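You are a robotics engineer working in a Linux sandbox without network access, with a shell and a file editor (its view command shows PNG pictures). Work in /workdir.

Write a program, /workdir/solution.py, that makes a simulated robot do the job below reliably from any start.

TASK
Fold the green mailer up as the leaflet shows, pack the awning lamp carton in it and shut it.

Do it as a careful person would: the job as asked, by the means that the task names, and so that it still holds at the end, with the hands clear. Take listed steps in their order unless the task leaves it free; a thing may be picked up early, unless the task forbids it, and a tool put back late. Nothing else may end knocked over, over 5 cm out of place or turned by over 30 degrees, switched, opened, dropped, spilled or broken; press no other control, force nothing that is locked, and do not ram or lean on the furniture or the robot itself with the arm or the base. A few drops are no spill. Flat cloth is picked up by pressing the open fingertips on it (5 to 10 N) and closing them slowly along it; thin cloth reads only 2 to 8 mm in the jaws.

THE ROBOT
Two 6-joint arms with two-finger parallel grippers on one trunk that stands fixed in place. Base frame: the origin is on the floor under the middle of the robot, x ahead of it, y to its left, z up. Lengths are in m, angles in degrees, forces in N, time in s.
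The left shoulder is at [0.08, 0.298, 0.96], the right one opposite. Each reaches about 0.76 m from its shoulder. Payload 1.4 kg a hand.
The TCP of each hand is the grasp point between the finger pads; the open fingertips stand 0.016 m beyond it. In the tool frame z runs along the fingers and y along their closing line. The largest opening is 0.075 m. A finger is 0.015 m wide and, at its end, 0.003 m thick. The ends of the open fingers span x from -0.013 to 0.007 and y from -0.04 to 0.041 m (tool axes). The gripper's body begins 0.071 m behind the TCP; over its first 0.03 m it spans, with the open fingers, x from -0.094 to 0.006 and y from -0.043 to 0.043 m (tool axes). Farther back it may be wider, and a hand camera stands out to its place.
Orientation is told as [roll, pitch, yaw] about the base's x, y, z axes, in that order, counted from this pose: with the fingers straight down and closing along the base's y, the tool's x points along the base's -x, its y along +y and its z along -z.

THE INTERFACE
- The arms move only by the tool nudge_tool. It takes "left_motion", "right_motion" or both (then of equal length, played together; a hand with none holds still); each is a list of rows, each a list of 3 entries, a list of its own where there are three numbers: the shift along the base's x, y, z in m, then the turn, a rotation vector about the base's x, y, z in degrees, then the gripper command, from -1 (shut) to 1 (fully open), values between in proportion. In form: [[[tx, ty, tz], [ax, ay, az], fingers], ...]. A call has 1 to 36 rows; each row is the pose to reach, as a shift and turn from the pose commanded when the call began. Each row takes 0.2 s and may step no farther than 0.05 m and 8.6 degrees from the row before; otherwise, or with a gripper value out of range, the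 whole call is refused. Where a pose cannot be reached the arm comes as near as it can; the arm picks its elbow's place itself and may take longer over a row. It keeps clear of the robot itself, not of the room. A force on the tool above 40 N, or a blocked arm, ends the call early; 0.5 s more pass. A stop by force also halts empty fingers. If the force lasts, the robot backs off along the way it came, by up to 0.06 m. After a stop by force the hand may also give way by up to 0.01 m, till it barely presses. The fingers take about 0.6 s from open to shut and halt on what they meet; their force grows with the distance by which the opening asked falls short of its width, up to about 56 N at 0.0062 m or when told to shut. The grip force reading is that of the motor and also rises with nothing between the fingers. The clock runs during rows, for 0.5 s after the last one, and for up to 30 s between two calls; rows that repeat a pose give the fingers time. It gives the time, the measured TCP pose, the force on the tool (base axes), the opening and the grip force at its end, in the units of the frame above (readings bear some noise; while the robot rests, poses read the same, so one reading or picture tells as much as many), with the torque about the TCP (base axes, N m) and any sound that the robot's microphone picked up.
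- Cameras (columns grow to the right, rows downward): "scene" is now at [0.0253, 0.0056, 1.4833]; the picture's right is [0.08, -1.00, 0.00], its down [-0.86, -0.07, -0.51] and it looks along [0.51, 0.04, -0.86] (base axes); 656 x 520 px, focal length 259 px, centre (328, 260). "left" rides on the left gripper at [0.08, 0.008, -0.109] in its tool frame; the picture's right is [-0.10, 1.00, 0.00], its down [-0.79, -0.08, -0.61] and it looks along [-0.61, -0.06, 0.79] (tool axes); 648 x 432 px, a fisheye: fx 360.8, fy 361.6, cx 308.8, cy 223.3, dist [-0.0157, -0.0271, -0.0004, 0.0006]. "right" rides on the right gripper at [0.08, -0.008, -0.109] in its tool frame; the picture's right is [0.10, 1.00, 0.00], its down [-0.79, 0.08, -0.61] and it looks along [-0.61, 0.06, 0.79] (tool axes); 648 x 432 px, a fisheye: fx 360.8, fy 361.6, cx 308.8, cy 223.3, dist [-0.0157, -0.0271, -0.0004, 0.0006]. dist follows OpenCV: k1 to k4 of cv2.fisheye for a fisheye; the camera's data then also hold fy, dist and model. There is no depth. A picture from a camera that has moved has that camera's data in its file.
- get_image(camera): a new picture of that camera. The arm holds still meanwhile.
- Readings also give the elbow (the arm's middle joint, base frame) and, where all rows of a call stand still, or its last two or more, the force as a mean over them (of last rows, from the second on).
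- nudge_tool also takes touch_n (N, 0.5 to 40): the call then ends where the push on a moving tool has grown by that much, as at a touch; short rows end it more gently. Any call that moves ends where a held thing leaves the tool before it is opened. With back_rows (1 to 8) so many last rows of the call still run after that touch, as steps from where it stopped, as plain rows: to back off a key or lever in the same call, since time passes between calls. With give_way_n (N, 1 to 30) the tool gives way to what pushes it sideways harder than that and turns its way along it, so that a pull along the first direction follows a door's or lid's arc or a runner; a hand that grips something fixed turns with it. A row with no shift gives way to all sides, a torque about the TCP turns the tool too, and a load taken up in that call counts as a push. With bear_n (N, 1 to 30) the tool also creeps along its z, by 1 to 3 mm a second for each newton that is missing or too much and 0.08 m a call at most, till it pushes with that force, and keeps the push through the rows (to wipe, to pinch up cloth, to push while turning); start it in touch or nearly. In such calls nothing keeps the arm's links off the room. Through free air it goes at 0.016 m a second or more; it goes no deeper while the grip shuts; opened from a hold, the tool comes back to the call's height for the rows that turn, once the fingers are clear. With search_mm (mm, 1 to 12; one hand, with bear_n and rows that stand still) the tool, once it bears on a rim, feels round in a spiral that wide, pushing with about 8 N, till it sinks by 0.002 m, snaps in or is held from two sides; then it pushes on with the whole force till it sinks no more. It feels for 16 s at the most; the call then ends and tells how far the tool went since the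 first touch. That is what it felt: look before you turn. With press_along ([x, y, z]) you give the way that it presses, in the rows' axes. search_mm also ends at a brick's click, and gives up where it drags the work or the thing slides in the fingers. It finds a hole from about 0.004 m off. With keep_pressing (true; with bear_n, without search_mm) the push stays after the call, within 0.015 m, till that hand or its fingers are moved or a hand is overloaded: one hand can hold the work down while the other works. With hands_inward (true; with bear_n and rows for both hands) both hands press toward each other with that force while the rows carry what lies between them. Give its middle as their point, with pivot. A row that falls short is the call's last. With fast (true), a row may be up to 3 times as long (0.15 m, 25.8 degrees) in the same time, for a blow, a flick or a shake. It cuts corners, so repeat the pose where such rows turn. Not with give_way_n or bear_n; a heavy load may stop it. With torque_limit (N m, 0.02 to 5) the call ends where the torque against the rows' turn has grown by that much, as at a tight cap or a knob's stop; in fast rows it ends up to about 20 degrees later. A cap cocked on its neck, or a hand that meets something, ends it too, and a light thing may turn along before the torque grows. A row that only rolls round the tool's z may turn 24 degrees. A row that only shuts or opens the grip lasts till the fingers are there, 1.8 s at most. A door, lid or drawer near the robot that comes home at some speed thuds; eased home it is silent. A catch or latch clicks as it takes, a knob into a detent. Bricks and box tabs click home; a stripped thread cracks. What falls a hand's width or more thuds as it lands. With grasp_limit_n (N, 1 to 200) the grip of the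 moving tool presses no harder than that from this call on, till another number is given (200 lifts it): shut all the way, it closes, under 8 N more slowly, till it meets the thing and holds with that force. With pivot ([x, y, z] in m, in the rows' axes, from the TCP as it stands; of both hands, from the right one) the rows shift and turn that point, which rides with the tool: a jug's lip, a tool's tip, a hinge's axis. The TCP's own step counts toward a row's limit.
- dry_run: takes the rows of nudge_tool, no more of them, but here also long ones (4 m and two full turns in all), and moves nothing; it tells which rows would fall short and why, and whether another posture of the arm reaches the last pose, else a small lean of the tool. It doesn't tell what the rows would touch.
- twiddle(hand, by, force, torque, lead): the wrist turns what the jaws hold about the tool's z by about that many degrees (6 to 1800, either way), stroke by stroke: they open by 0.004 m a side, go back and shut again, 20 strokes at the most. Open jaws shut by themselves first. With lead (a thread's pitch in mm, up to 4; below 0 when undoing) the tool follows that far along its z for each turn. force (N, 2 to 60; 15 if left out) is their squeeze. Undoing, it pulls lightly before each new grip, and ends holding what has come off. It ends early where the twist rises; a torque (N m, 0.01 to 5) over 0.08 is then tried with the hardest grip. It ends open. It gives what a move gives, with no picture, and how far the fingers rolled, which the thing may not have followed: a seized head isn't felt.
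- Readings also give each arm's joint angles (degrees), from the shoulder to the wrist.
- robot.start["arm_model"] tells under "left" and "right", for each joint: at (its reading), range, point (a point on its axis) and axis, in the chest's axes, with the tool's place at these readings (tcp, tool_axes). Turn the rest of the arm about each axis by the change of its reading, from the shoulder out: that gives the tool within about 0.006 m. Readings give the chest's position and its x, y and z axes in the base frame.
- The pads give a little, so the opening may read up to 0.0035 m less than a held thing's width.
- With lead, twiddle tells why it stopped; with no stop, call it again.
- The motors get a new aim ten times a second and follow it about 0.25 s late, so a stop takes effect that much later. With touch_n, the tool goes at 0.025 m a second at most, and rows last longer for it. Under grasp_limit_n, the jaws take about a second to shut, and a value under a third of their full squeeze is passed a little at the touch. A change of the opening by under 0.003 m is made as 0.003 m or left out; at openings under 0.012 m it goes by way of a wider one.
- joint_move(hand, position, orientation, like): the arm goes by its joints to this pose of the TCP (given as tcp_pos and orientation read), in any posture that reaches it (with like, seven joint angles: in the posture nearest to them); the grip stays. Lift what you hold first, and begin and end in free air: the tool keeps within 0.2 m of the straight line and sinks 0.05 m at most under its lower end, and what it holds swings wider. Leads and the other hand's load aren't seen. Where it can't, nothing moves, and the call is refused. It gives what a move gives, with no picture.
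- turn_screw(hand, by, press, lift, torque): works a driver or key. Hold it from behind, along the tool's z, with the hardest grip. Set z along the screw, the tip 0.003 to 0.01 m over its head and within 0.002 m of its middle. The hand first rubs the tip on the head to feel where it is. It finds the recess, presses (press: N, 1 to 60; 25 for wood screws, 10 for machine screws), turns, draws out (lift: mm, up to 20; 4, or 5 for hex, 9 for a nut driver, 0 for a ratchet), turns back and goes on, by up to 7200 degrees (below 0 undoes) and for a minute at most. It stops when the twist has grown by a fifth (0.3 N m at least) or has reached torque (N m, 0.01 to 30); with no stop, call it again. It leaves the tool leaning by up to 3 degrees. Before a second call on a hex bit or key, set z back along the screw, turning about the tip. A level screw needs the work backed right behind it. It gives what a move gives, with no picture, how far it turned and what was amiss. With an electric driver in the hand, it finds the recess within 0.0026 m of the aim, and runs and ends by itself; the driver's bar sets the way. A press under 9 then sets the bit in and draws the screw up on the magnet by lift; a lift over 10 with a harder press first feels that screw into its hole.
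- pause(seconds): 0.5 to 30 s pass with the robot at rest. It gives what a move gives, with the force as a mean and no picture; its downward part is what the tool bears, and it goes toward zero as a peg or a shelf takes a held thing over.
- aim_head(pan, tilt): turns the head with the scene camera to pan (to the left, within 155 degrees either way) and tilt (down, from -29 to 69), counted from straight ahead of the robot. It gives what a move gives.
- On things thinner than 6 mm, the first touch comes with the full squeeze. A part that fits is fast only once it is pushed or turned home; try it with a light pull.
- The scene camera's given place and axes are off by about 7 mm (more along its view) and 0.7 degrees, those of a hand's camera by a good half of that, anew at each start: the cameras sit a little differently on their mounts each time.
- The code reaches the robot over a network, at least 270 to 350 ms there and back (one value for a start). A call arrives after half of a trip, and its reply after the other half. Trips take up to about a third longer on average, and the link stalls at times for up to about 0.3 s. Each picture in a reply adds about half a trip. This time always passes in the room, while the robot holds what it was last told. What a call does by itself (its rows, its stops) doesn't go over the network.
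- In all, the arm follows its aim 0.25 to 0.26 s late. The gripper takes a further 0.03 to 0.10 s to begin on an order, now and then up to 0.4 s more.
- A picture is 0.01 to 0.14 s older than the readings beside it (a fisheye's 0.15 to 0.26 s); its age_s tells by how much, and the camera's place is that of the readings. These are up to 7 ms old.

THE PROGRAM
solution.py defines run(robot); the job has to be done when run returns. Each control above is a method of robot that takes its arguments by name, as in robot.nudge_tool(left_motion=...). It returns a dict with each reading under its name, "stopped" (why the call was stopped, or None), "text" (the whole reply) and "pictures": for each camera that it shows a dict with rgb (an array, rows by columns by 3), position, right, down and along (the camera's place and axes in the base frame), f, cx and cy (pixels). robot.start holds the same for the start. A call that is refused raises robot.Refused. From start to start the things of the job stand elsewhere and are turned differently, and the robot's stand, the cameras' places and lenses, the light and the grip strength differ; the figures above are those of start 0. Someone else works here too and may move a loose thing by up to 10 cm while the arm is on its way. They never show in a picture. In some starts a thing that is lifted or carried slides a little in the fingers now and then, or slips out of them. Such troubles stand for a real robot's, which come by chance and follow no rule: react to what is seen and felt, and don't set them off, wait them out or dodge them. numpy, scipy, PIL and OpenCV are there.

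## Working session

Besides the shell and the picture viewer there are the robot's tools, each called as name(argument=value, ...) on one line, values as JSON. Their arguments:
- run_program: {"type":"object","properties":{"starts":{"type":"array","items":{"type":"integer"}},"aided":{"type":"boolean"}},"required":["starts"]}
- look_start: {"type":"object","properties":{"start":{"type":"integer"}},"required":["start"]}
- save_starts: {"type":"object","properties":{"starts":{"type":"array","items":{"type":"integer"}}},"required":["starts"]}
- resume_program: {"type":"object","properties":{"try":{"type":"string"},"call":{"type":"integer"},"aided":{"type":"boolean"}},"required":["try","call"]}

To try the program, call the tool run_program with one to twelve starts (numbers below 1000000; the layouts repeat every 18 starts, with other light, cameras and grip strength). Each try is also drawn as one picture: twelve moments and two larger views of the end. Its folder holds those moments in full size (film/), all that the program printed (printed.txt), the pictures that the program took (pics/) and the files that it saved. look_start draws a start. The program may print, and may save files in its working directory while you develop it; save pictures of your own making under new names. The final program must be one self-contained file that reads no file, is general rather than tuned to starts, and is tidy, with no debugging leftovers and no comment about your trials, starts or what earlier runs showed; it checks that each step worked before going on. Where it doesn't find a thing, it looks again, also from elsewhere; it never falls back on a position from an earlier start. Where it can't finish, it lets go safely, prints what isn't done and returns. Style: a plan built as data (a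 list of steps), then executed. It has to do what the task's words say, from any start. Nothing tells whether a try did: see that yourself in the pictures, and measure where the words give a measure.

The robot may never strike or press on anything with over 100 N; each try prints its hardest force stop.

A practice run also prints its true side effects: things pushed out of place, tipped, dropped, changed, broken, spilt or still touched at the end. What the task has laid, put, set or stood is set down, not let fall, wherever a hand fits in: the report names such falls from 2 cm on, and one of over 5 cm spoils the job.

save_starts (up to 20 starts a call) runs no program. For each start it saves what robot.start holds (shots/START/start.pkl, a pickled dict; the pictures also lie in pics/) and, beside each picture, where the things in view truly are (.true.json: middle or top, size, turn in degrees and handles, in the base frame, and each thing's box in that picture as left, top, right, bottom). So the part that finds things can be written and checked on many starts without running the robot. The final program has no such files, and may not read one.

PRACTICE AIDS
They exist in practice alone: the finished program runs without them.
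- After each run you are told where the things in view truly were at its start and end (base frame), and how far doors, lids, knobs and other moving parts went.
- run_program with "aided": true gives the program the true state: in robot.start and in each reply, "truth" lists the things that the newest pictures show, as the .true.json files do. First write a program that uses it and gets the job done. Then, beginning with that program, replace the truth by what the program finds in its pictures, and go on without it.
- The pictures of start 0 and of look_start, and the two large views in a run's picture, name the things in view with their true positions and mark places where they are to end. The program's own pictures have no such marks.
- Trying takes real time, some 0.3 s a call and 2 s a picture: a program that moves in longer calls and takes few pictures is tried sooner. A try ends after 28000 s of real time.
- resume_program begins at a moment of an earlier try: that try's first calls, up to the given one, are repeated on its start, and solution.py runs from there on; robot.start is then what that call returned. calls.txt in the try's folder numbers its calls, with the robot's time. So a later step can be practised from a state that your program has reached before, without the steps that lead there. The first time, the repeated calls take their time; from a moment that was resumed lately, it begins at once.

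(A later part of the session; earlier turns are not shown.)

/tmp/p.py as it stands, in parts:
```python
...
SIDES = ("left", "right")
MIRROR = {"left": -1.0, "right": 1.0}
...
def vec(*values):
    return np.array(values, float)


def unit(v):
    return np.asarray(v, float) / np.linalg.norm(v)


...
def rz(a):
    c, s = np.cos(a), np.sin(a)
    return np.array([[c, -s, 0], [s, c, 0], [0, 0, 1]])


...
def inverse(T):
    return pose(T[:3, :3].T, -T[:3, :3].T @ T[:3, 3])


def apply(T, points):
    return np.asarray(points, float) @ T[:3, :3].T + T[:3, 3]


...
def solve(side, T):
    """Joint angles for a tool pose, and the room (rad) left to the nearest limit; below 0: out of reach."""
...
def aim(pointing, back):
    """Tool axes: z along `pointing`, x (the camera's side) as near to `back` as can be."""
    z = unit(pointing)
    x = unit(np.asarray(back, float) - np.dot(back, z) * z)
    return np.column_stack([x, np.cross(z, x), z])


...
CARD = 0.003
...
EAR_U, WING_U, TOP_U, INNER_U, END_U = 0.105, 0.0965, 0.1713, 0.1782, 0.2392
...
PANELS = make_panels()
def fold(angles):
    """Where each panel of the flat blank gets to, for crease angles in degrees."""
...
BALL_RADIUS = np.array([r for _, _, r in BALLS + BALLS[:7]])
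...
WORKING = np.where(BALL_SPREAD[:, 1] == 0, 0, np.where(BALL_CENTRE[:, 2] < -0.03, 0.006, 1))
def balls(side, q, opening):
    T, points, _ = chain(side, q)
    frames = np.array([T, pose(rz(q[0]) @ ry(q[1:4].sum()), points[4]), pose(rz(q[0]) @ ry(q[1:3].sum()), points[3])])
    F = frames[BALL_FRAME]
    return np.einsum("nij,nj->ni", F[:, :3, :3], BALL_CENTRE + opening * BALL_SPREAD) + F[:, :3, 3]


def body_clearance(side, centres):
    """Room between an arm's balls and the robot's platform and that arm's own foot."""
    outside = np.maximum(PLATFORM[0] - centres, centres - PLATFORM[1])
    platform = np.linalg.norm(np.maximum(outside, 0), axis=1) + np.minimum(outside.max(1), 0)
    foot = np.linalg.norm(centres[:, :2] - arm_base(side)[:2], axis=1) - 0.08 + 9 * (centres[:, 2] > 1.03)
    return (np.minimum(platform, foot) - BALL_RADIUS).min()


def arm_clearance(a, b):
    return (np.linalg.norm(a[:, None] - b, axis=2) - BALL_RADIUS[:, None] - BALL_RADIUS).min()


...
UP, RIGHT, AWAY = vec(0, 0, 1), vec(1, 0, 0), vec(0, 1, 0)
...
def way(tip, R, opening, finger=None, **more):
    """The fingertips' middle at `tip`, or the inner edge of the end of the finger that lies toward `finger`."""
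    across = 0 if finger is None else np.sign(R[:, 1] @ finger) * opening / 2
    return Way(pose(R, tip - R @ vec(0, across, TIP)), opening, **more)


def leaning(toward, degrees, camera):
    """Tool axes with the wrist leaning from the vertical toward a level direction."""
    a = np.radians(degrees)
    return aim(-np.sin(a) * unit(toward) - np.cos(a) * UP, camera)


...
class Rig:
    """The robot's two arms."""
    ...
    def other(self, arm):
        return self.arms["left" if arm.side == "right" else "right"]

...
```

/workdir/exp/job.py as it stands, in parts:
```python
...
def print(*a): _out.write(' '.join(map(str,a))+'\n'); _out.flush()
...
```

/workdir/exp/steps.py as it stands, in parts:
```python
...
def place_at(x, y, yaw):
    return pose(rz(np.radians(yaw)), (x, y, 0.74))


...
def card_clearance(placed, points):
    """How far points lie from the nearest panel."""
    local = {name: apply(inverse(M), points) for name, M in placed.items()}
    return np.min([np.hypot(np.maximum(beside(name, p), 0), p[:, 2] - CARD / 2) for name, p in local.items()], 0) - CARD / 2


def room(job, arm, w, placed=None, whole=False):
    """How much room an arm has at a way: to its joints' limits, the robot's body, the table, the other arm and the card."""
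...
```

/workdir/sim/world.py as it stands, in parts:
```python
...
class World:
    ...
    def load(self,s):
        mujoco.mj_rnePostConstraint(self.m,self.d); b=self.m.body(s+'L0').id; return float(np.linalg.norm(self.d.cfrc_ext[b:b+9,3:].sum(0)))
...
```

```bash
cd /workdir && cat sim/world.py
```

```text
"""Stand-in for the robot and the mailer, for developing motions."""
import pickle,json,os,copy,mujoco
from scipy.spatial import ConvexHull
for f in ['kin','cam','model','body']: exec(open(f'/workdir/src/{f}.py').read())
KP=vec(75,75,75,13,13,10); BAND=np.radians([0.4,0.88,0.95,1.05,0.95,1.0])
LONG={'front':'front wall','back':'back wall','lid':'lid','flap':'tuck flap'}
for s in SIDES: LONG.update({s+' front ear':s+' front ear',s+' back ear':s+' back ear',s+' outer':s+' outer wall',s+' top':s+' wall top',s+' inner':s+' inner wall',s+' wing':s+' lid wing'})
LENGTH={'front':.21,'back':.21,'lid':.193,'flap':.185,'ear':.058,'outer':.133,'top':.127,'inner':.127,'wing':.12}
def S(a): return ' '.join(f'{x:.6g}' for x in np.ravel(a))
def slab(rows): return np.array([(x,y,z) for z,x0,x1,y0,y1 in rows for x in (x0,x1) for y in (y0,y1)])
def boxv(c,h): return np.array(c)+np.array([(a,b,d) for a in(-1,1) for b in(-1,1) for d in(-1,1)])*h
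def cyl(a,b,r,n=10):
    a,b=vec(*a),vec(*b); R=aim(b-a,(0.3,0.9,0.2)); ring=np.array([R@vec(np.cos(t),np.sin(t),0)*r for t in np.arange(n)*2*np.pi/n]); return np.vstack([a+ring,b+ring])
FINGER=[slab([(0.016,-.0076,.006,0,.0025),(-.0111,-.026,.006,0,.0073)]),slab([(-.0111,-.026,.006,.0002,.0073),(-.033,-.045,.006,.0008,.016)]),slab([(-.033,-.045,.006,.0008,.016),(-.055,-.075,.006,.001,.025),(-.07,-.094,.006,.001,.027)])]
def layout(i):
    T={}
    for c in ['scene','left','right']:
        for t in json.load(open(f'/workdir/shots/{i%18}/pics/000_{c}.true.json'))['things']: T[t['name']]=t
    return T
class World:
    class Refused(Exception): pass
    def __init__(self,start,aided=True,seed=None,place=None,angles={},**par):
        rng=self.rng=np.random.default_rng(start if seed is None else seed); self.aided=aided
        P=self.P=dict(k=rng.uniform(.8,1.3),mu_f=rng.uniform(.48,.62),mu_c=rng.uniform(.42,.5),neg=-175,limit=175,sett=rng.uniform(.58,.6),offs=1.0,imp=10,noslip=3,click=12,mass=0.48); P.update(par)
        self.start0=pickle.load(open(f'/workdir/shots/{start%18}/start.pkl','rb')); L=layout(start)
        m=L['green mailer']; x,y,yaw=place or (*m['centre'][:2],m['yaw']); self.meshes=[]; self.look={}
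        def geom(name,V,colour,attr): self.meshes.append(f'<mesh name="{name}" vertex="{S(V)}"/>'); self.look[name]=(V,colour); return f'<geom name="{name}" type="mesh" mesh="{name}" {attr}/>'
        def panel(n):
            parent,pt,ax,outline=PANELS[n]; o=np.array(outline); V=np.array([(*p,z) for p in o for z in (0,CARD)])
            area=abs(np.sum(o[:,0]*np.roll(o[:,1],-1)-o[:,1]*np.roll(o[:,0],-1)))/2
            j=f'<joint name="{n}" pos="{S((*pt,CARD/2))}" axis="{S((*ax,0))}" range="{P["neg"]} {P["limit"]}" armature="2e-5" solreflimit="0.005 1" solimpfriction="0.99 0.99 0.001"/>' if parent else '<freejoint name="floor"/>'
            at='' if parent else f'pos="{x} {y} 0.7401" euler="0 0 {yaw}"'
            return f'<body name="{n}" {at}>'+j+geom(n,V,(62,128,78),f'mass="{area*P["mass"]}" friction="{P["mu_c"]}" contype="1" conaffinity="1"')+''.join(panel(c) for c in PANELS if PANELS[c][0]==n)+'</body>'
        def arm(s):
            bit=2 if s=='left' else 4; A=f'contype="{bit}" conaffinity="{7-bit}" mass="0.001" priority="1" friction="0.5"'; dark=(38,38,40); k=[0]
            def g(V,a=A,c=dark): k[0]+=1; return geom(f'{s}{k[0]}',V,c,a)
            def J(i,pos,ax,mass): return f'<body name="{s}L{i}" pos="{S(pos)}" gravcomp="1"><inertial pos="0 0 0" mass="{mass}" diaginertia="1e-3 1e-3 1e-3"/><joint name="{s}J{i}" axis="{ax}" armature="{0.05 if i<3 else 0.01}" damping="{KP[i]*0.09}" frictionloss="{KP[i]*BAND[i]}" solimpfriction="0.999 0.999 0.001" solreffriction="0.005 1"/>'
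            F=''.join(f'<body name="{s}F{i}" gravcomp="1"><inertial pos="0 0 0" mass="0.05" diaginertia="2e-5 2e-5 2e-5"/><joint name="{s}F{i}" type="slide" axis="0 {sg} 0" range="-0.002 0.0375" armature="0.3" damping="30"/>'+''.join(g(V*(1,sg,1),A.replace('"0.5"',f'"{P["mu_f"]} 0.003" condim="4"')) for V in FINGER)+'</body>' for i,sg in enumerate((1,-1)))
            hand=g(boxv((-.044,0,-.08),(.05,.043,.01)))+g(cyl((-.044,0,-.09),(-.044,0,-.195),.03))+g(boxv((-.083,0,-.101),(.014,.012,.011)))+g(boxv((.035,0,-.119),(.05,.006,.005)))+g(boxv((.092,-.008*MIRROR[s],-.121),(.011,.011,.011)))
            return (J(0,arm_base(s),'0 0 1',1)+J(1,(.02,0,0),'0 1 0',1)+g(cyl((0,0,0),(0,0,.264),.04),'contype="0" conaffinity="0"',(230,225,220))+J(2,(0,0,.264),'0 1 0',.8)+g(cyl((0,0,0),(.22,0,.05),.035),A,(230,225,220))
                +J(3,(.245,0,.06),'0 1 0',.5)+g(cyl((0,-.035,0),(0,.035,0),.03))+g(cyl((.04,0,-.074),(.092,0,-.074),.029))+J(4,(0,0,-.074),'-1 0 0',.3)+J(5,(0,0,0),'0 0 -1',.3)
                +f'<body name="{s}T" pos="{S(DOWN@WRIST_TO_TCP)}" quat="0 0 1 0" gravcomp="1"><inertial pos="-0.04 0 -0.1" mass="0.3" diaginertia="5e-4 5e-4 5e-4"/>'+hand+F+'</body>'*7)
        def loose(n,t,half,mass,col): return f'<body name="{n}" pos="{t["centre"][0]} {t["centre"][1]} {0.7435+half[2]}" euler="0 0 {t["yaw"]}"><freejoint name="{n}"/>'+geom(n,boxv((0,0,0),half),col,f'mass="{mass}" friction="0.5"')+'</body>'
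        things=loose('carton',L['awning lamp carton'],(.065,.026,.016),.08,(225,200,60))
        if 'drill bit' in L: things+=loose('bit',L['drill bit'],(.052,.003,.003),.02,(90,70,40))
        self.look['table']=(boxv((.5,.05,.72),(.42,.7,.02)),(205,168,120)); self.look['platform']=(boxv((-.05,0,.825),(.195,.42,.027)),(50,50,52))
        bodies=panel('floor')+arm('left')+arm('right')
        xml=f'''<mujoco><option timestep="0.002" cone="elliptic" impratio="{P['imp']}" integrator="implicitfast" noslip_iterations="{P['noslip']}"><flag multiccd="enable"/></option>
<default><geom solref="0.005 1" solimp="0.95 0.99 0.001"/></default><asset>{''.join(self.meshes)}</asset><worldbody><geom name="table" type="plane" size="2 2 0.1" pos="0 0 0.74" friction="{P['mu_c']}"/>{bodies}{things}</worldbody>
<contact>{''.join(f'<pair geom1="table" geom2="{s}{k}" friction="1 1 0.003 0.0001 0.0001" solref="0.005 1" solimp="0.95 0.99 0.001"/>' for s in SIDES for k in (1,4))}{''.join(f'<exclude body1="{s} outer" body2="{s} inner"/>' for s in SIDES)}</contact>
<equality>{'<weld body1="floor" solref="0.01 1"/>' if P.get('weld') else ''}{''.join(f'<joint joint1="{s}F0" joint2="{s}F1" solref="0.005 1" solimp="0.99 0.999 0.001"/>' for s in SIDES)}</equality>
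<actuator>{''.join(f'<position joint="{s}J{i}" kp="{KP[i]}"/>' for s in SIDES for i in range(6))}{''.join(f'<position joint="{s}F{i}" kp="18000" forcelimited="true" forcerange="-56 56"/>' for s in SIDES for i in range(2))}</actuator></mujoco>'''
        m=self.m=mujoco.MjModel.from_xml_string(xml); d=self.d=mujoco.MjData(m)
        self.names=[n for n in PANELS if n!='floor']; self.jid=np.array([m.joint(n).id for n in self.names]); self.qa=m.jnt_qposadr[self.jid]; da=m.jnt_dofadr[self.jid]
        self.K=np.array([LENGTH[n.split()[-1]] for n in self.names])*P['k']; m.jnt_stiffness[self.jid]=self.K; m.dof_damping[da]=self.K*0.03; m.dof_frictionloss[da]=self.K*np.radians(P.get('band',2.5))
        self.set=np.zeros(len(self.names)); self.latched={s:False for s in SIDES}
        for n,a in angles.items(): i=self.names.index(n); d.qpos[self.qa[i]]=self.set[i]=np.radians(a)
        self.aq={s:m.joint(s+'J0').qposadr[0] for s in SIDES}; self.cmd={}; self.aim={}; self.goal={}; self.grip={}; self.limit={}; self.gpos={}; self.dq={}; self.wob={}; self.mount={}; self.camerr={}
        for k,s in enumerate(SIDES):
            self.dq[s]=np.radians(rng.normal(0,1,6)*[1,.7,.9,1.8,2.5,3])*P['offs']; self.wob[s]=rng.normal(0,1,(6,6))*np.radians(.25)*P['offs']
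            self.cmd[s]=read_pose(self.start0,s); q=self.q0=solve(s,self.cmd[s])[0]; self.aim[s]=q.copy(); self.goal[s]=q.copy(); d.qpos[self.aq[s]:self.aq[s]+6]=q+self.off(s,q); d.qpos[self.aq[s]+6:self.aq[s]+8]=.0375
            self.grip[s]=self.gpos[s]=.075; self.limit[s]=56
            self.mount[s]=inverse(self.cmd[s])@View(self.start0['pictures'][s]).T; self.camerr[s]=pose(turn(rng.normal(0,.004,3)*P['offs']),rng.normal(0,.002,3)*P['offs'])
        self.camerr['scene']=pose(turn(rng.normal(0,.007,3)*P['offs']),rng.normal(0,.004,3)*P['offs']); self.head=list(self.start0['head pan, tilt']); self.sceneT=View(self.start0['pictures']['scene']).T
        self.events=[]; self.film=[]; self.rays={}; self.calls=0; self.hard=0; self.touched=set(); self.sound=[]; self.ontick=None; self.peak=np.zeros(len(self.names))
        self.planes={}
        for n,(V,c) in self.look.items(): e=np.unique(ConvexHull(V).equations.round(6),axis=0); self.planes[n]=(e,V.mean(0),np.linalg.norm(V-V.mean(0),axis=1).max(),vec(*c))
        self.wait(0.3); self.d.time=0; self.origin={n:self.body(n) for n in ('carton','bit') if n in self.look}
        self.start=self.reply(None); self.start['pictures']={c:self.picture(c) for c in ('scene','left','right')}
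    def off(self,s,q): return self.dq[s]+self.wob[s]@np.sin(q)
    def body(self,n): b=self.d.body(n); return pose(b.xmat.reshape(3,3),b.xpos)
    def q(self,s): t=self.d.qpos[self.aq[s]:self.aq[s]+6]; return t-self.off(s,t-self.dq[s])
    def opening(self,s): return float(self.d.qpos[self.aq[s]+6:self.aq[s]+8].sum())
    def angles(self): return dict(zip(self.names,np.degrees(self.d.qpos[self.qa])))
    def tick(self):
        m,d=self.m,self.d; th=d.qpos[self.qa]; y=np.radians(15); c=self.P['sett']; self.peak=np.maximum(self.peak,th)
        self.set=np.where(th>y,np.maximum(self.set,c*(th-y)),np.where(th<-y,np.minimum(self.set,c*(th+y)),self.set))
        back=np.radians(18); self.set=np.where(self.set>0,np.minimum(self.set,np.maximum(th+back,0)),np.maximum(self.set,np.minimum(th-back,0)))
        m.qpos_spring[self.qa]=self.set
        for n,a in self.P.get('pin',{}).items(): i=self.names.index(n); m.qpos_spring[self.qa[i]]=np.radians(a); m.jnt_stiffness[self.jid[i]]=6
        for k,s in enumerate(SIDES):
            ii=[self.names.index(f'{s} {n}') for n in ('outer','top','inner')]; a=np.degrees(th[ii])
            if not self.latched[s] and abs(a[0]-90)<self.P['click'] and abs(a.sum()-270)<self.P['click']*.7: self.latched[s]=True; m.jnt_stiffness[self.jid[ii]]=8; self.sound.append('click'); self.note(s+' click')
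            if self.latched[s]: m.qpos_spring[self.qa[ii]]=np.pi/2
            self.aim[s]+=(self.goal[s]-self.aim[s])*0.13; d.ctrl[6*k:6*k+6]=self.aim[s]+self.off(s,self.aim[s])
            lim=self.limit[s]; w=self.opening(s); want=self.grip[s]-(0.0062 if self.grip[s]<1e-4 else 0); rate=0.02*(0.125 if lim>=56 or want>self.gpos[s] else 0.075 if lim>=8 else 0.025)
            self.gpos[s]=max(self.gpos[s]+np.clip(want-self.gpos[s],-rate,rate),w-0.0065); d.ctrl[12+2*k:14+2*k]=self.gpos[s]/2; m.actuator_forcerange[12+2*k:14+2*k]=(-min(lim,56),56)
        mujoco.mj_step(m,d,10)
        if self.ontick: self.ontick(self)
        if getattr(self,'cut',None) and round(d.time/0.02)%self.cut[0]==0: self.section(*self.cut[1:])
    def wait(self,t):
        for _ in range(int(round(t/0.02))): self.tick()
    def note(self,t): self.events.append(f'{self.d.time:.0f}s call {self.calls}: {t}')
    def wrench(self,s): q=self.q(s); J=jacobian(s,q); return -np.linalg.solve(J@J.T+1e-5*np.eye(6),J@(KP*(self.aim[s]-q)))
    def load(self,s):
        mujoco.mj_rnePostConstraint(self.m,self.d); b=self.m.body(s+'L0').id; return float(np.linalg.norm(self.d.cfrc_ext[b:b+9,3:].sum(0)))
    def contacts(self):
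        out={}; f=np.zeros(6)
        for i,c in enumerate(self.d.contact):
            a,b=sorted((self.m.geom(c.geom1).name,self.m.geom(c.geom2).name)); mujoco.mj_contactForce(self.m,self.d,i,f)
            if f[0]>0.02: out[a,b]=out.get((a,b),0)+f[0]
        return out
    def reply(self,stopped,text=''):
        r=dict(stopped=stopped,text=text+' '.join(self.sound),time_s=round(self.d.time,1)); self.sound=[]; r['head pan, tilt']=list(self.head)
        for k,s in enumerate(SIDES):
            q=self.q(s); T=forward(s,q); W=self.wrench(s); g=MIRROR[s]; a=np.degrees(q)
            r.update({s+'_tcp_pos':T[:3,3].round(4).tolist(),s+'_orientation':Rotation.from_matrix(T[:3,:3]@DOWN).as_euler('xyz',degrees=True).round(1).tolist(),s+'_wrist_force':W[:3].round(1).tolist(),s+'_moment':W[3:].round(2).tolist(),
                s+'_opening':round(max(0,self.opening(s)),4),s+'_gripper_force':round(max(0,-self.d.actuator_force[12+2*k]),1),s+'_joint angles':np.round([g*a[0],a[1],0,a[2]+90,a[3]+90,g*a[4]+90,g*a[5]],1).tolist()})
        if self.aided:
            def thing(n,T,h): return dict(name=n,centre=apply(T,(0,0,h)).tolist(),yaw=np.degrees(np.arctan2(T[1,0],T[0,0])),tilt=round(np.degrees(np.arccos(min(1,T[2,2])))))
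            r['truth']=[thing('green mailer',self.body('floor'),CARD/2),thing('awning lamp carton',self.body('carton'),0)]+[dict(name='green mailer '+LONG[n],now=round(a,1)) for n,a in self.angles().items()]
        r['pictures']={}; return r
    def shortfall(self,P,G):
        Q={}
        for s in SIDES:
            Q[s],room=solve(s,P[s])
            if room<-0.003: return Q,f'{s}: out of reach {np.degrees(Q[s]).round()}'
        B={s:balls(s,Q[s],G[s]) for s in SIDES}
        for s in SIDES:
            if body_clearance(s,B[s])<0: return Q,f"{s}: the arm would meet the robot's body"
        return Q,('the arm would meet the other arm' if arm_clearance(B['left'],B['right'])<-0.005 else None)
    def nudge_tool(self,left_motion=None,right_motion=None,grasp_limit_n=None):
        M={s:r for s,r in zip(SIDES,(left_motion,right_motion)) if r}; n=len(next(iter(M.values()))); self.calls+=1
        assert 1<=n<=36 and all(len(r)==n for r in M.values())
        C=dict(self.cmd); rows={s:[pose(turn(np.radians(a))@C[s][:3,:3],C[s][:3,3]+t) for t,a,g in r] for s,r in M.items()}
        for s in M:
            for A,B in zip([C[s]]+rows[s],rows[s]):
                dd,a=gap(A,B)
                if dd>0.0501 or a>np.radians(8.61): raise self.Refused('row too long')
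            if any(abs(g)>1 for _,_,g in M[s]): raise self.Refused('gripper value')
            if grasp_limit_n: self.limit[s]=grasp_limit_n
        self.wait(0.18); stopped=None; text=''; short=[]; G0={s:self.opening(s) for s in SIDES}
        for i in range(n):
            P={s:rows[s][i] if s in M else C[s] for s in SIDES}; only=all(gap(P[s],self.cmd[s])[0]<1e-6 and gap(P[s],self.cmd[s])[1]<1e-5 for s in M); changed=False
            for s in M: g=(M[s][i][2]+1)*0.0375; changed|=abs(g-self.grip[s])>1e-4; self.grip[s]=g
            Q,why=self.shortfall(P,G0)
            if why:
                short.append(i+1); reason=why
                Q={s:np.clip(Q[s],JOINT_LOW,JOINT_HIGH) if 'reach' in why and s in Q else self.goal[s] for s in SIDES}; P={s:forward(s,Q[s]) if s in M else P[s] for s in SIDES}
            A=dict(self.goal); self.cmd=P; steps=max(10,int(max(np.abs(Q[s]-A[s]).max() for s in M)/0.025))
            for k in range(steps+(80 if only and changed else 0)):
                if k>=steps and all(abs(self.d.qvel[self.m.joint(s+'F0').dofadr[0]])<0.003 for s in M): break
                for s in M: self.goal[s]=A[s]+(Q[s]-A[s])*min(1,(k+1)/steps)
                self.tick()
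                if k%5==4:
                    for s in M:
                        F=self.load(s); lag=gap(forward(s,self.aim[s]),forward(s,self.q(s)))[0]; slow=np.abs(self.d.qvel[self.m.joint(s+'J0').dofadr[0]:][:6]).max()<0.2; self.hard=max(self.hard,F); F=min(F,np.linalg.norm(self.wrench(s)[:3])+5)
                        if F>38 or (slow and lag>0.078): stopped=f'stopped in row {i+1} ({s}): {F:.0f} N, lag {lag:.3f} '+' '.join(f'{a}|{b}:{f:.0f}' for (a,b),f in sorted(self.contacts().items(),key=lambda x:-x[1])[:5]).replace('left','L').replace('right','R')+f' W{self.wrench(s).round(1)}'
                    if stopped: break
            if stopped:
                self.note(stopped)
                for s in SIDES: self.goal[s]=self.q(s); self.cmd[s]=forward(s,self.goal[s])
                break
            if short: break
        if short: text=''.join(f"{s} hand out of reach, approached as far as the arm can: rows {', '.join(map(str,short))} ({reason})\n" for s in M)
        self.wait(0.5); r=self.reply(stopped,text+(stopped or '')); self.wait(0.18); return r
    def pause(self,seconds):
        self.calls+=1; self.wait(min(seconds,3)+0.35); self.d.time+=max(0,seconds-3); th=self.d.qpos[self.qa]
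        if seconds>3: c=(self.P['sett']+0.075*min(1,seconds/30))*(th-np.radians(15)); self.set=np.where((th>0.3)&(self.set>0),np.maximum(self.set,c),self.set)
        return self.reply(None)
    def aim_head(self,pan,tilt):
        self.calls+=1; H=lambda p,t: pose(rz(np.radians(p))@ry(np.radians(t)),(0,0,1.51)); self.sceneT=H(pan,tilt)@inverse(H(*self.head))@self.sceneT; self.head=[pan,tilt]; self.wait(1); return self.reply(None)
    def get_image(self,camera): self.calls+=1; self.wait(0.25); r={k:v for k,v in self.reply(None).items() if k in('truth','text','stopped')}; r['pictures']={camera:self.picture(camera)}; self.wait(0.25); return r
    def picture(self,c):
        p=dict(self.start0['pictures'][c]); T=self.sceneT if c=='scene' else forward(c,self.q(c))@self.mount[c]; p.update(position=T[:3,3],right=T[:3,0],down=T[:3,1],along=T[:3,2])
        if c not in self.rays: h,w=p['rgb'].shape[:2]; self.rays[c]=View(p).rays(np.dstack(np.meshgrid(np.arange(w),np.arange(h)))).astype(np.float32)
        if self.P.get('blind'): p['rgb']=p['rgb']*0; return p
        p['rgb']=self.render((T if c=='scene' else self.body(c+'T')@self.mount[c])@self.camerr[c],self.rays[c],hide=(c+'10',c+'11') if c!='scene' else ()); return p
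    def render(self,T,rays,hide=()):
        h,w=rays.shape[:2]; D=rays.reshape(-1,3); depth=np.full(len(D),9,np.float32); img=np.full((len(D),3),150,np.float32); sun=unit((-.3,.35,1))
        coarse=rays[4::8,4::8]; cell=(np.minimum(np.arange(h)//8,coarse.shape[0]-1)[:,None]*coarse.shape[1]+np.minimum(np.arange(w)//8,coarse.shape[1]-1)).ravel(); coarse=coarse.reshape(-1,3)
        def cast(d,n,b):
            a=d@n.T; t=b/np.where(np.abs(a)<1e-9,1e-9,a); enter=np.where(a<0,t,-9); k=enter.argmax(1); t0=enter[np.arange(len(k)),k]; return t0,k,(t0<np.where(a>=0,t,9).min(1))&(t0>0.004)
        for name,(e,c,r,col) in self.planes.items():
            if name in hide: continue
            B=np.eye(4) if name in('table','platform') else self.body(self.m.body(self.m.geom(name).bodyid[0]).name); C=inverse(B)@T
            n=(e[:,:3]@C[:3,:3]).astype(np.float32); b=(-e[:,3]-e[:,:3]@C[:3,3]).astype(np.float32); far=np.linalg.norm(c-C[:3,3])+r
            fat=b+np.float32(far*0.03); idx=np.flatnonzero((cast(coarse,n,fat)[2]|(fat.min()>-0.005))[cell])
            if not len(idx): continue
            t,k,hit=cast(D[idx],n,b); hit&=t<depth[idx]; N=e[:,:3]@B[:3,:3].T
            depth[idx[hit]]=t[hit]; img[idx[hit]]=(col*(0.55+0.45*np.maximum(N@sun,0)+0.1*N[:,0]**2)[:,None])[k[hit]]
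        return np.clip(cv2.GaussianBlur(img.reshape(h,w,3),(0,0),0.7),0,255).astype(np.uint8)
    def shot(self,eye=(-.35,-.45,.4),size=(330,250),f=420,at=(0,0.03,0.05)):
        B=self.body('floor'); B=pose(rz(np.arctan2(B[1,0],B[0,0])),(B[0,3],B[1,3],.74)); e=apply(B,eye); R=aim(apply(B,at)-e,(0,0,-1))@rz(-np.pi/2)
        X,Y=np.meshgrid(np.arange(size[0])-size[0]/2,np.arange(size[1])-size[1]/2); rays=np.dstack([X/f,Y/f,np.ones_like(X)]); rays/=np.linalg.norm(rays,axis=2,keepdims=True)
        return self.render(pose(R,e),rays.astype(np.float32),hide=('platform','left12','left13','right12','right13'))
    def section(self,axis,centre,sides,names,scale=900):
        """cross-section sketch: axis 0 = u-z, 1 = v-z"""
        B=self.body('floor'); B=inverse(pose(rz(np.arctan2(B[1,0],B[0,0])),(B[0,3],B[1,3],.74))); w,h=190,170; img=np.full((h,w,3),255,np.uint8)
        def px(P): return np.column_stack([(P[:,axis]-centre)*scale+w/2,h-8-P[:,2]*scale])
        def draw(V,c): cv2.polylines(img,[cv2.convexHull(np.int32(px(V)*8))],True,c,1,cv2.LINE_AA,3)
        cv2.line(img,(0,h-8),(w,h-8),(150,110,60))
        for n in names: draw(apply(B@self.body(n),self.look[n][0]),(0,130,0) if 'ear' not in n else (230,150,0))
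        for s in sides:
            for k in range(1,8):
                g=self.m.geom(f'{s}{k}'); draw(apply(B@self.body(self.m.body(g.bodyid[0]).name),self.look[g.name][0]),(0,0,0))
            a=self.job_.arms[s] if hasattr(self,'job_') else None
        C=self.contacts(); t=[f"{a.replace('right','R').replace('left','L')[:9]}|{b.replace('right','R').replace('left','L')[:9]} {f:.0f}" for (a,b),f in sorted(C.items(),key=lambda x:-x[1]) if f>0.8 and 'table' not in (a,b)][:3]
        for i,x in enumerate([f'{self.d.time:.1f}']+t): cv2.putText(img,x,(2,9+10*i),cv2.FONT_HERSHEY_PLAIN,0.75,(200,0,0))
        self.cuts=getattr(self,'cuts',[])+[img]
```

```bash
cd /workdir
cat src/kin.py | sed -n 1,133p | grep -n "JOINT_LOW\|JOINT_HIGH\|^def \|WRIST_TO" ; cat src/body.py; cat sim/states.json | head -c 1500
```

```text
12:WRIST_TO_TCP = np.array([0.044, 0.0, 0.1663])
14:JOINT_LOW = np.radians([-148, -88, -88, -178, -88, -118])
15:JOINT_HIGH = np.radians([148, 118, 85, -2, 88, 118])
18:def vec(*values):
22:def unit(v):
26:def rx(a):
31:def ry(a):
36:def rz(a):
41:def turn(rotvec):
45:def rotvec(R):
49:def pose(R=np.eye(3), p=(0, 0, 0)):
55:def inverse(T):
59:def apply(T, points):
63:def blend(A, B, t):
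67:def gap(A, B):
72:def arm_base(side):
76:def chain(side, q):
88:    return pose(R5, centre + R5 @ WRIST_TO_TCP), points, axes
91:def forward(side, q):
95:def jacobian(side, q):
100:def solve(side, T):
102:    centre = T[:3, 3] - T[:3, :3] @ WRIST_TO_TCP - arm_base(side)
115:    room = min((q - JOINT_LOW).min(), (JOINT_HIGH - q).min(), bend - 0.25 if c < 1 else 0.75 - c)
119:def read_pose(reply, side):
124:def read_joints(reply, side):
129:def aim(pointing, back):


# An arm as balls: (frame, centre, radius). Frames: finger (y from the pad's face), tool, wrist link, forearm.
BALLS = [("finger", (0, 0.001, 0.012), 0.007), ("finger", (-0.002, 0.003, -0.009), 0.011),
         ("finger", (-0.034, 0.012, -0.036), 0.012), ("finger", (-0.087, 0.017, -0.062), 0.012),
         ("finger", (0, 0.016, -0.053), 0.012), ("finger", (-0.06, 0.014, -0.05), 0.012),
         ("finger", (-0.016, 0.007, -0.02), 0.01), ("tool", (-0.003, 0.036, -0.075), 0.012),
         ("tool", (-0.003, -0.036, -0.075), 0.012), ("tool", (-0.085, 0.036, -0.08), 0.012),
         ("tool", (-0.085, -0.036, -0.08), 0.012), ("tool", (-0.044, 0, -0.112), 0.033),
         ("tool", (-0.044, 0, -0.168), 0.036), ("tool", (-0.09, 0, -0.102), 0.016), ("tool", (0.012, 0, -0.116), 0.013),
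         ("tool", (0.05, 0, -0.116), 0.013), ("tool", (0.089, 0, -0.12), 0.021), ("wrist", (0.074, 0, 0), 0.036),
         ("wrist", (0.071, 0, 0.025), 0.034), ("wrist", (0.005, 0, 0.072), 0.053), ("forearm", (-0.06, 0, -0.023), 0.035),
         ("forearm", (-0.13, 0, -0.035), 0.038), ("forearm", (-0.2, 0, -0.05), 0.04)]
PLATFORM = vec(-0.3, -0.436, 0.784), vec(0.158, 0.436, 0.865)
BALL_FRAME = np.array([{"wrist": 1, "forearm": 2}.get(f, 0) for f, _, _ in BALLS] + [0] * 7)
BALL_CENTRE = np.array([c for _, c, _ in BALLS] + [vec(*c) * (1, -1, 1) for _, c, _ in BALLS[:7]])
BALL_RADIUS = np.array([r for _, _, r in BALLS + BALLS[:7]])
BALL_SPREAD = np.outer([0.5] * 7 + [0] * (len(BALLS) - 7) + [-0.5] * 7, vec(0, 1, 0))
WORKING = np.where(BALL_SPREAD[:, 1] == 0, 0, np.where(BALL_CENTRE[:, 2] < -0.03, 0.006, 1))


def balls(side, q, opening):
    T, points, _ = chain(side, q)
    frames = np.array([T, pose(rz(q[0]) @ ry(q[1:4].sum()), points[4]), pose(rz(q[0]) @ ry(q[1:3].sum()), points[3])])
    F = frames[BALL_FRAME]
    return np.einsum("nij,nj->ni", F[:, :3, :3], BALL_CENTRE + opening * BALL_SPREAD) + F[:, :3, 3]


def body_clearance(side, centres):
    """Room between an arm's balls and the robot's platform and that arm's own foot."""
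    outside = np.maximum(PLATFORM[0] - centres, centres - PLATFORM[1])
    platform = np.linalg.norm(np.maximum(outside, 0), axis=1) + np.minimum(outside.max(1), 0)
    foot = np.linalg.norm(centres[:, :2] - arm_base(side)[:2], axis=1) - 0.08 + 9 * (centres[:, 2] > 1.03)
    return (np.minimum(platform, foot) - BALL_RADIUS).min()


def arm_clearance(a, b):
    return (np.linalg.norm(a[:, None] - b, axis=2) - BALL_RADIUS[:, None] - BALL_RADIUS).min()
{"1": {"back": 48, "front": 16, "left back ear": 80, "right back ear": 92}, "2": {"back": 48, "front": 74, "left back ear": 80, "right back ear": 92}, "64": {"back": 48, "front": 64, "left back ear": 80, "right back ear": 92, "left front ear": 90, "right front ear": 90, "right inner": 14, "left inner": 14}, "74": {"back": 48, "front": 74, "left back ear": 80, "right back ear": 92, "left front ear": 90, "right front ear": 90, "right inner": 14, "left inner": 14}, "84": {"back": 48, "front": 84, "left back ear": 80, "right back ear": 92, "left front ear": 90, "right front ear": 90, "right inner": 14, "left inner": 14}, "r": {"back": 90, "front": 90, "left back ear": 90, "right back ear": 90, "left front ear": 90, "right front ear": 90, "right outer": 30, "right top": 52, "right inner": 16, "left outer": 30, "left top": 52, "left inner": 16}, "r55_48": {"back": 48, "front": 55, "left back ear": 90, "right back ear": 90, "left front ear": 90, "right front ear": 90, "right outer": 30, "right top": 52, "right inner": 16, "left outer": 0, "left top": 0, "left inner": 16}, "r55_65": {"back": 65, "front": 55, "left back ear": 90, "right back ear": 90, "left front ear": 90, "right front ear": 90, "right outer": 30, "right top": 52, "right inner": 16, "left outer": 0, "left top": 0, "left inner": 16}, "r55_75": {"back": 75, "front": 55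, "left back ear": 90, "right back ear": 90, "left front ear": 90, "right front ear": 90, "right outer": 30, "right top": 52, "right inner": 16, "left out
```

```bash
cd /workdir && cat > tools/kk.py <<'E'
"""kinematic scratch: exec this for a fake job"""
import types,pickle,os
os.chdir('/tmp')
for f in ['src/kin','src/cam','src/model','src/body','src/motion','exp/steps']: exec(open(f'/workdir/{f}.py').read())
np.set_printoptions(precision=3,suppress=True,linewidth=170)
start=pickle.load(open('/workdir/shots/7/start.pkl','rb'))
job=Rig(types.SimpleNamespace(start=start)); L,R=job.arms['left'],job.arms['right']; job.angle={n:0. for n in PANELS if n!='floor'}
for a in (L,R): a.aim=solve(a.side,way(vec(0.2,-0.6*MIRROR[a.side],1.0),leaning(vec(-1,0,0),0,vec(-1,0,0)),0).T)[0]
def parts(arm,w,placed=None):
    q,turning=solve(arm.side,job.box@w.T); c=balls(arm.side,q,w.opening); r=BALL_RADIUS-WORKING; o=job.other(arm)
    return np.degrees(q).round(),np.array([0.15*turning,body_clearance(arm.side,c),(c[:,2]-r-0.74).min(),arm_clearance(c,balls(o.side,o.aim,o.opening)),(card_clearance(placed,apply(inverse(job.box),c))-r).min() if placed else 9])
E
cat > /tmp/k1.py <<'E'
exec(open('/workdir/tools/kk.py').read())
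def pw(angles,g,c,op=0):
    M=fold(angles)['right wing']
    return way(apply(M,vec(WING_U+0.03,0.208,CARD/2)),M[:3,:3]@rz(np.radians(g))@aim(-RIGHT,c*AWAY),op)
res=[]
for W in [(0.32,0.17,-90),(0.36,0.17,-90),(0.36,0.22,-90),(0.36,0.12,-90),(0.36,0.17,-105),(0.36,0.17,-75)]:
  job.box=place_at(*W); out=[]
  for c in (1,-1):
    for g in range(-40,41,10):
      tot=[];best=[]
      for back,lid in ((0,0),(30,0),(60,-10),(90,-15),(120,-20),(140,-20),(163,-20)):
        rs=[(room(job,R,pw(A,g,c),fold(A)),wg) for wg in ((45,52) if back==0 else range(-25,46,10)) for A in [{'back':back,'lid':lid,'right wing':wg}]]
        tot.append(max(rs)[0]); best.append([wg for r,wg in rs if r>0.008])
      out.append((round(min(tot),3),c,g,[(b[0],b[-1]) if b else None for b in best]))
  print(W); [print('  ',o) for o in sorted(out,key=lambda o:-o[0])[:3]]
E
python3 /tmp/k1.py
```

```text
(0.32, 0.17, -90)
   (np.float64(0.004), -1, 0, [None, (5, 45), (-5, 45), (-5, 45), (-5, -5), (-15, -15), (-25, -15)])
   (np.float64(-0.066), 1, 0, [None, None, None, None, None, None, (-25, -25)])
   (np.float64(-0.084), -1, -10, [(45, 52), (15, 45), (15, 45), None, None, None, (-25, -25)])
(0.36, 0.17, -90)
   (np.float64(-0.073), 1, 0, [None, None, None, None, None, None, (-25, -25)])
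   (np.float64(-0.073), -1, -10, [(45, 45), (15, 45), (5, 45), None, None, None, None])
   (np.float64(-0.078), -1, 0, [None, (5, 45), (5, 45), (-5, 45), (-5, -5), (-15, -15), (-25, -15)])
(0.36, 0.22, -90)
   (np.float64(-0.047), -1, -10, [None, (15, 45), (5, 45), (35, 45), None, None, (-25, -25)])
   (np.float64(-0.058), 1, 0, [None, None, None, None, None, None, (-25, -25)])
   (np.float64(-0.082), 1, 10, [None, None, None, None, None, (-25, -25), (-25, -15)])
(0.36, 0.12, -90)
   (np.float64(-0.063), -1, 0, [None, (15, 45), (5, 45), (5, 45), None, None, (-25, -15)])
   (np.float64(-0.106), 1, 0, [None, None, None, None, None, None, (-25, -25)])
   (np.float64(-0.116), 1, -10, [None, None, None, None, None, None, None])
(0.36, 0.17, -105)
   (np.float64(0.02), -1, 0, [(45, 52), (5, 45), (5, 45), (5, 45), (-25, -15), (-25, -15), (-25, -25)])
   (np.float64(0.015), -1, 10, [(45, 52), (5, 45), (-5, 45), (-15, 45), (-25, 15), (-25, -5), (-25, -25)])
   (np.float64(-0.059), -1, -10, [(45, 52), (15, 45), (15, 45), None, None, (-25, -25), (-25, -25)])
(0.36, 0.17, -75)
   (np.float64(-0.115), 1, 0, [None, None, None, None, None, None, (-25, -25)])
   (np.float64(-0.119), 1, -10, [None, None, None, None, None, None, None])
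   (np.float64(-0.135), 1, -20, [None, None, None, None, None, None, None])
```

```bash
cd /workdir && cat > /tmp/k1.py <<'E'
exec(open('/workdir/tools/kk.py').read())
def pw(angles,g,c,op=0):
    M=fold(angles)['right wing']
    return way(apply(M,vec(WING_U+0.03,0.208,CARD/2)),M[:3,:3]@rz(np.radians(g))@aim(-RIGHT,c*AWAY),op)
for name,seq,Ws in (('one',((0,0),(30,0),(60,-10),(90,-15),(115,-20)),[(x,y,a) for x in (0.3,0.34) for y in (0.14,0.2) for a in (-90,-100,-110)]),
                    ('two',((90,-20),(115,-20),(140,-20),(165,-20)),[(x,y,a) for x in (0.36,0.41) for y in (0.14,0.2) for a in (-100,-110,-120)])):
 print(name)
 for W in Ws:
  job.box=place_at(*W); out=[]
  for c in (-1,):
    for g in range(-10,31,10):
      tot=[];best=[]
      for back,lid in seq:
        rs=[(room(job,R,pw(A,g,c),fold(A)),wg) for wg in ((45,52) if back==0 else range(-25,46,10)) for A in [{'back':back,'lid':lid,'right wing':wg}]]
        tot.append(max(rs)[0]); best.append([wg for r,wg in rs if r>0.012])
      out.append((float(round(min(tot),3)),g,[(b[0],b[-1]) if b else None for b in best]))
  print(W,[o for o in sorted(out,key=lambda o:-o[0])[:2] if o[0]>0.008])
E
python3 /tmp/k1.py | sed 's/ //g'
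```

```text
one
(0.3,0.14,-90)[]
(0.3,0.14,-100)[(0.019,10,[(45,52),(5,45),(5,45),(-5,45),(-15,5)])]
(0.3,0.14,-110)[(0.023,30,[(45,52),(5,45),(-5,45),(-25,45),(-25,5)]),(0.022,20,[(45,52),(5,45),(-5,45),(-25,25),(-25,15)])]
(0.3,0.2,-90)[(0.011,0,[(45,45),(5,45),(-5,45),(-5,45),None])]
(0.3,0.2,-100)[(0.019,10,[(45,52),(5,45),(-5,45),(-15,45),(-25,35)]),(0.013,0,[(45,52),(5,45),(5,45),(15,45),(-25,-25)])]
(0.3,0.2,-110)[(0.022,20,[(45,52),(-5,45),(-15,45),(-25,25),(-25,15)]),(0.019,10,[(45,52),(5,45),(-5,45),(-25,25),(-25,15)])]
(0.34,0.14,-90)[]
(0.34,0.14,-100)[(0.019,10,[(45,45),(5,45),(5,45),(-5,45),(-15,15)]),(0.013,0,[(45,52),(5,45),(5,45),(15,45),(-15,-15)])]
(0.34,0.14,-110)[(0.022,20,[(45,52),(5,45),(-5,45),(-15,45),(-25,25)]),(0.019,10,[(45,52),(5,45),(-5,45),(-15,45),(-25,5)])]
(0.34,0.2,-90)[]
(0.34,0.2,-100)[(0.022,0,[(45,52),(5,45),(-5,45),(-5,45),(-15,-15)])]
(0.34,0.2,-110)[(0.022,0,[(45,52),(5,45),(5,45),(25,45),(-25,-25)]),(0.022,20,[(45,52),(-5,45),(-5,45),(-25,45),(-25,25)])]
two
(0.36,0.14,-100)[(0.019,10,[(-5,45),(-15,25),(-25,-5),(-25,-25)]),(0.012,20,[(-5,45),(-25,45),(-25,5),(-25,-25)])]
(0.36,0.14,-110)[]
(0.36,0.14,-120)[]
(0.36,0.2,-100)[(0.022,0,[(-5,45),(-15,-15),(-25,-15),(-25,-25)]),(0.019,10,[(-5,45),(-25,45),(-25,-5),(-25,-25)])]
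(0.36,0.2,-110)[]
(0.36,0.2,-120)[]
(0.41,0.14,-100)[(0.024,30,[(-15,45),(-25,45),(-25,35),(-25,-15)]),(0.022,20,[(-5,45),(-25,45),(-25,5),(-25,-15)])]
(0.41,0.14,-110)[(0.024,30,[(-25,45),(-25,45),(-25,35),(-25,-15)]),(0.022,20,[(-15,45),(-25,45),(-25,5),(-25,-15)])]
(0.41,0.14,-120)[(0.021,0,[(25,45),(-25,-25),(-25,-25),(-25,-25)]),(0.019,10,[(-25,45),(-25,45),(-25,-15),(-25,-25)])]
(0.41,0.2,-100)[(0.024,30,[(-15,45),(-25,45),(-25,35),(-25,-15)]),(0.022,0,[(-15,45),(-15,5),(-25,-15),(-25,-15)])]
(0.41,0.2,-110)[(0.024,30,[(-25,45),(-25,45),(-25,35),(-25,-15)]),(0.022,0,[(-5,45),(-25,-15),(-25,-15),(-25,-25)])]
(0.41,0.2,-120)[(0.022,0,[(15,45),(-25,-25),(-25,-15),(-25,-25)]),(0.019,10,[(-25,45),(-25,45),(-25,-5),(-25,-25)])]
```

```bash
cd /workdir && cat > /tmp/k2.py <<'E'
exec(open('/workdir/tools/kk.py').read())
BOX={'back':90,'front':90,**{f'{s} {n}':90 for s in SIDES for n in ('front ear','back ear','outer','top','inner')}}
def pw(arm,angles,g,c,op=0):
    n=arm.side+' wing'; M=fold(angles)[n]; s=MIRROR[arm.side]; a=np.radians(g); d=np.cos(a)*arm.out+np.sin(a)*AWAY
    return way(apply(M,vec(s*0.1507,0.233,CARD/2)-0.028*unit(d+0.5*unit(arm.out+AWAY))),M[:3,:3]@aim(-d,c*np.cross(UP,d)),op)
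print('pinch and roll')
for W in [(0.41,0.17,-90),(0.41,0.17,-105),(0.41,0.1,-90)]:
  job.box=place_at(*W)
  for arm in (L,R):
   for lid in (-10,15,35):
    out=[]
    for c in (1,-1):
     for g in range(20,91,10):
      rs=[room(job,arm,pw(arm,A,g,c),fold(A)) for wg in (0,40,80,120,140,160) for A in [{**BOX,'lid':lid,arm.side+' wing':wg}]]
      out.append((float(round(min(rs),3)),c,g,(np.array(rs)*1e3).round().astype(int).tolist()))
    print(W,arm.side,lid,sorted(out,key=lambda o:-o[0])[:2])
print('flap')
def pf(arm,angles,g,c,op=0):
    M=fold(angles)['flap']; a=np.radians(g); d=np.cos(a)*arm.out+np.sin(a)*AWAY
    return way(apply(M,vec(MIRROR[arm.side]*0.07,0.278,CARD/2)),M[:3,:3]@aim(-d,c*np.cross(UP,d)),op)
for W in [(0.41,0.17,-90),(0.41,0.17,-105),(0.41,0.17,-120)]:
  job.box=place_at(*W); out=[]
  for c in (1,-1):
    for g in range(-40,41,10):
      rs=[room(job,R,pf(R,A,g,c),fold(A)) for lid,fl in ((0,0),(20,20),(30,60),(45,100),(55,115),(68,110)) for A in [{**BOX,'lid':lid,'flap':fl,'left wing':92,'right wing':92}]]
      out.append((float(round(min(rs),3)),c,g,(np.array(rs)*1e3).round().astype(int).tolist()))
  print(W,sorted(out,key=lambda o:-o[0])[:3])
E
python3 /tmp/k2.py | sed 's/, /,/g'
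```

```text
pinch and roll
(0.41,0.17,-90) left -10 [(-0.007,1,70,[-6,-4,-2,-7,-1,-5]),(-0.008,1,80,[-1,-2,-6,-1,-6,-8])]
(0.41,0.17,-90) left 15 [(-0.007,1,60,[16,9,1,2,-6,-7]),(-0.007,1,70,[9,-4,-2,-7,-1,-5])]
(0.41,0.17,-90) left 35 [(-0.007,1,60,[16,9,-1,2,-6,-7]),(-0.007,1,70,[9,-4,-2,-7,-1,-5])]
(0.41,0.17,-90) right -10 [(-0.156,-1,90,[-152,-151,-151,-153,-154,-156]),(-0.179,-1,80,[-123,-104,-111,-140,-160,-179])]
(0.41,0.17,-90) right 15 [(-0.013,-1,90,[-9,-10,-9,-10,-13,-11]),(-0.052,-1,80,[5,-2,-6,-1,-9,-52])]
(0.41,0.17,-90) right 35 [(-0.013,-1,90,[-9,-10,-9,-10,-13,-11]),(-0.021,-1,80,[5,-2,-6,-1,-6,-21])]
(0.41,0.17,-105) left -10 [(-0.023,1,90,[-23,-20,-18,-18,-19,-20]),(-0.052,1,80,[-52,-2,-6,-1,-6,-8])]
(0.41,0.17,-105) left 15 [(-0.007,1,60,[5,9,1,2,-6,-7]),(-0.007,1,70,[10,-4,-2,-7,-1,-5])]
(0.41,0.17,-105) left 35 [(-0.007,1,70,[9,-4,-2,-7,-1,-5]),(-0.008,1,60,[-8,9,1,2,-6,-7])]
(0.41,0.17,-105) right -10 [(-0.105,-1,90,[-100,-99,-100,-102,-104,-105]),(-0.138,-1,80,[-64,-55,-70,-103,-122,-138])]
(0.41,0.17,-105) right 15 [(-0.041,-1,90,[-9,-10,-9,-10,-13,-41]),(-0.054,-1,80,[5,-2,-6,-1,-40,-54])]
(0.41,0.17,-105) right 35 [(-0.058,-1,90,[-9,-10,-9,-10,-13,-58]),(-0.081,-1,80,[5,-2,-6,-1,-26,-81])]
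(0.41,0.1,-90) left -10 [(-0.008,1,70,[4,-4,-2,-7,-1,-8]),(-0.008,1,80,[1,-2,-6,-1,-6,-8])]
(0.41,0.1,-90) left 15 [(-0.007,1,60,[16,9,1,2,-6,-7]),(-0.007,1,70,[9,-4,-2,-7,-1,-5])]
(0.41,0.1,-90) left 35 [(-0.007,1,60,[16,9,1,2,-6,-7]),(-0.007,1,70,[9,-4,-2,-7,-1,-5])]
(0.41,0.1,-90) right -10 [(-0.104,-1,90,[-101,-99,-100,-101,-102,-104]),(-0.121,-1,80,[-79,-58,-60,-85,-103,-121])]
(0.41,0.1,-90) right 15 [(-0.007,-1,70,[9,-4,-2,-7,-1,-6]),(-0.008,-1,80,[5,-2,-6,-1,-6,-8])]
(0.41,0.1,-90) right 35 [(-0.008,-1,80,[5,-2,-6,-1,-6,-8]),(-0.013,-1,90,[-9,-10,-9,-10,-13,-11])]
flap
(0.41,0.17,-90) [(-0.1,-1,20,[23,23,0,-88,-95,-100]),(-0.108,1,20,[-74,-14,20,-69,-95,-108]),(-0.113,1,10,[-113,-30,23,-27,-49,-63])]
(0.41,0.17,-105) [(-0.114,1,20,[-114,-36,2,-77,-96,-106]),(-0.118,1,-20,[-118,-108,15,22,17,19]),(-0.124,-1,30,[20,20,5,-101,-108,-124])]
(0.41,0.17,-120) [(-0.13,1,-40,[-130,-122,21,26,23,24]),(-0.132,1,30,[-132,-60,-1,-107,-123,-127]),(-0.136,1,-30,[-136,-99,18,26,20,23])]
```

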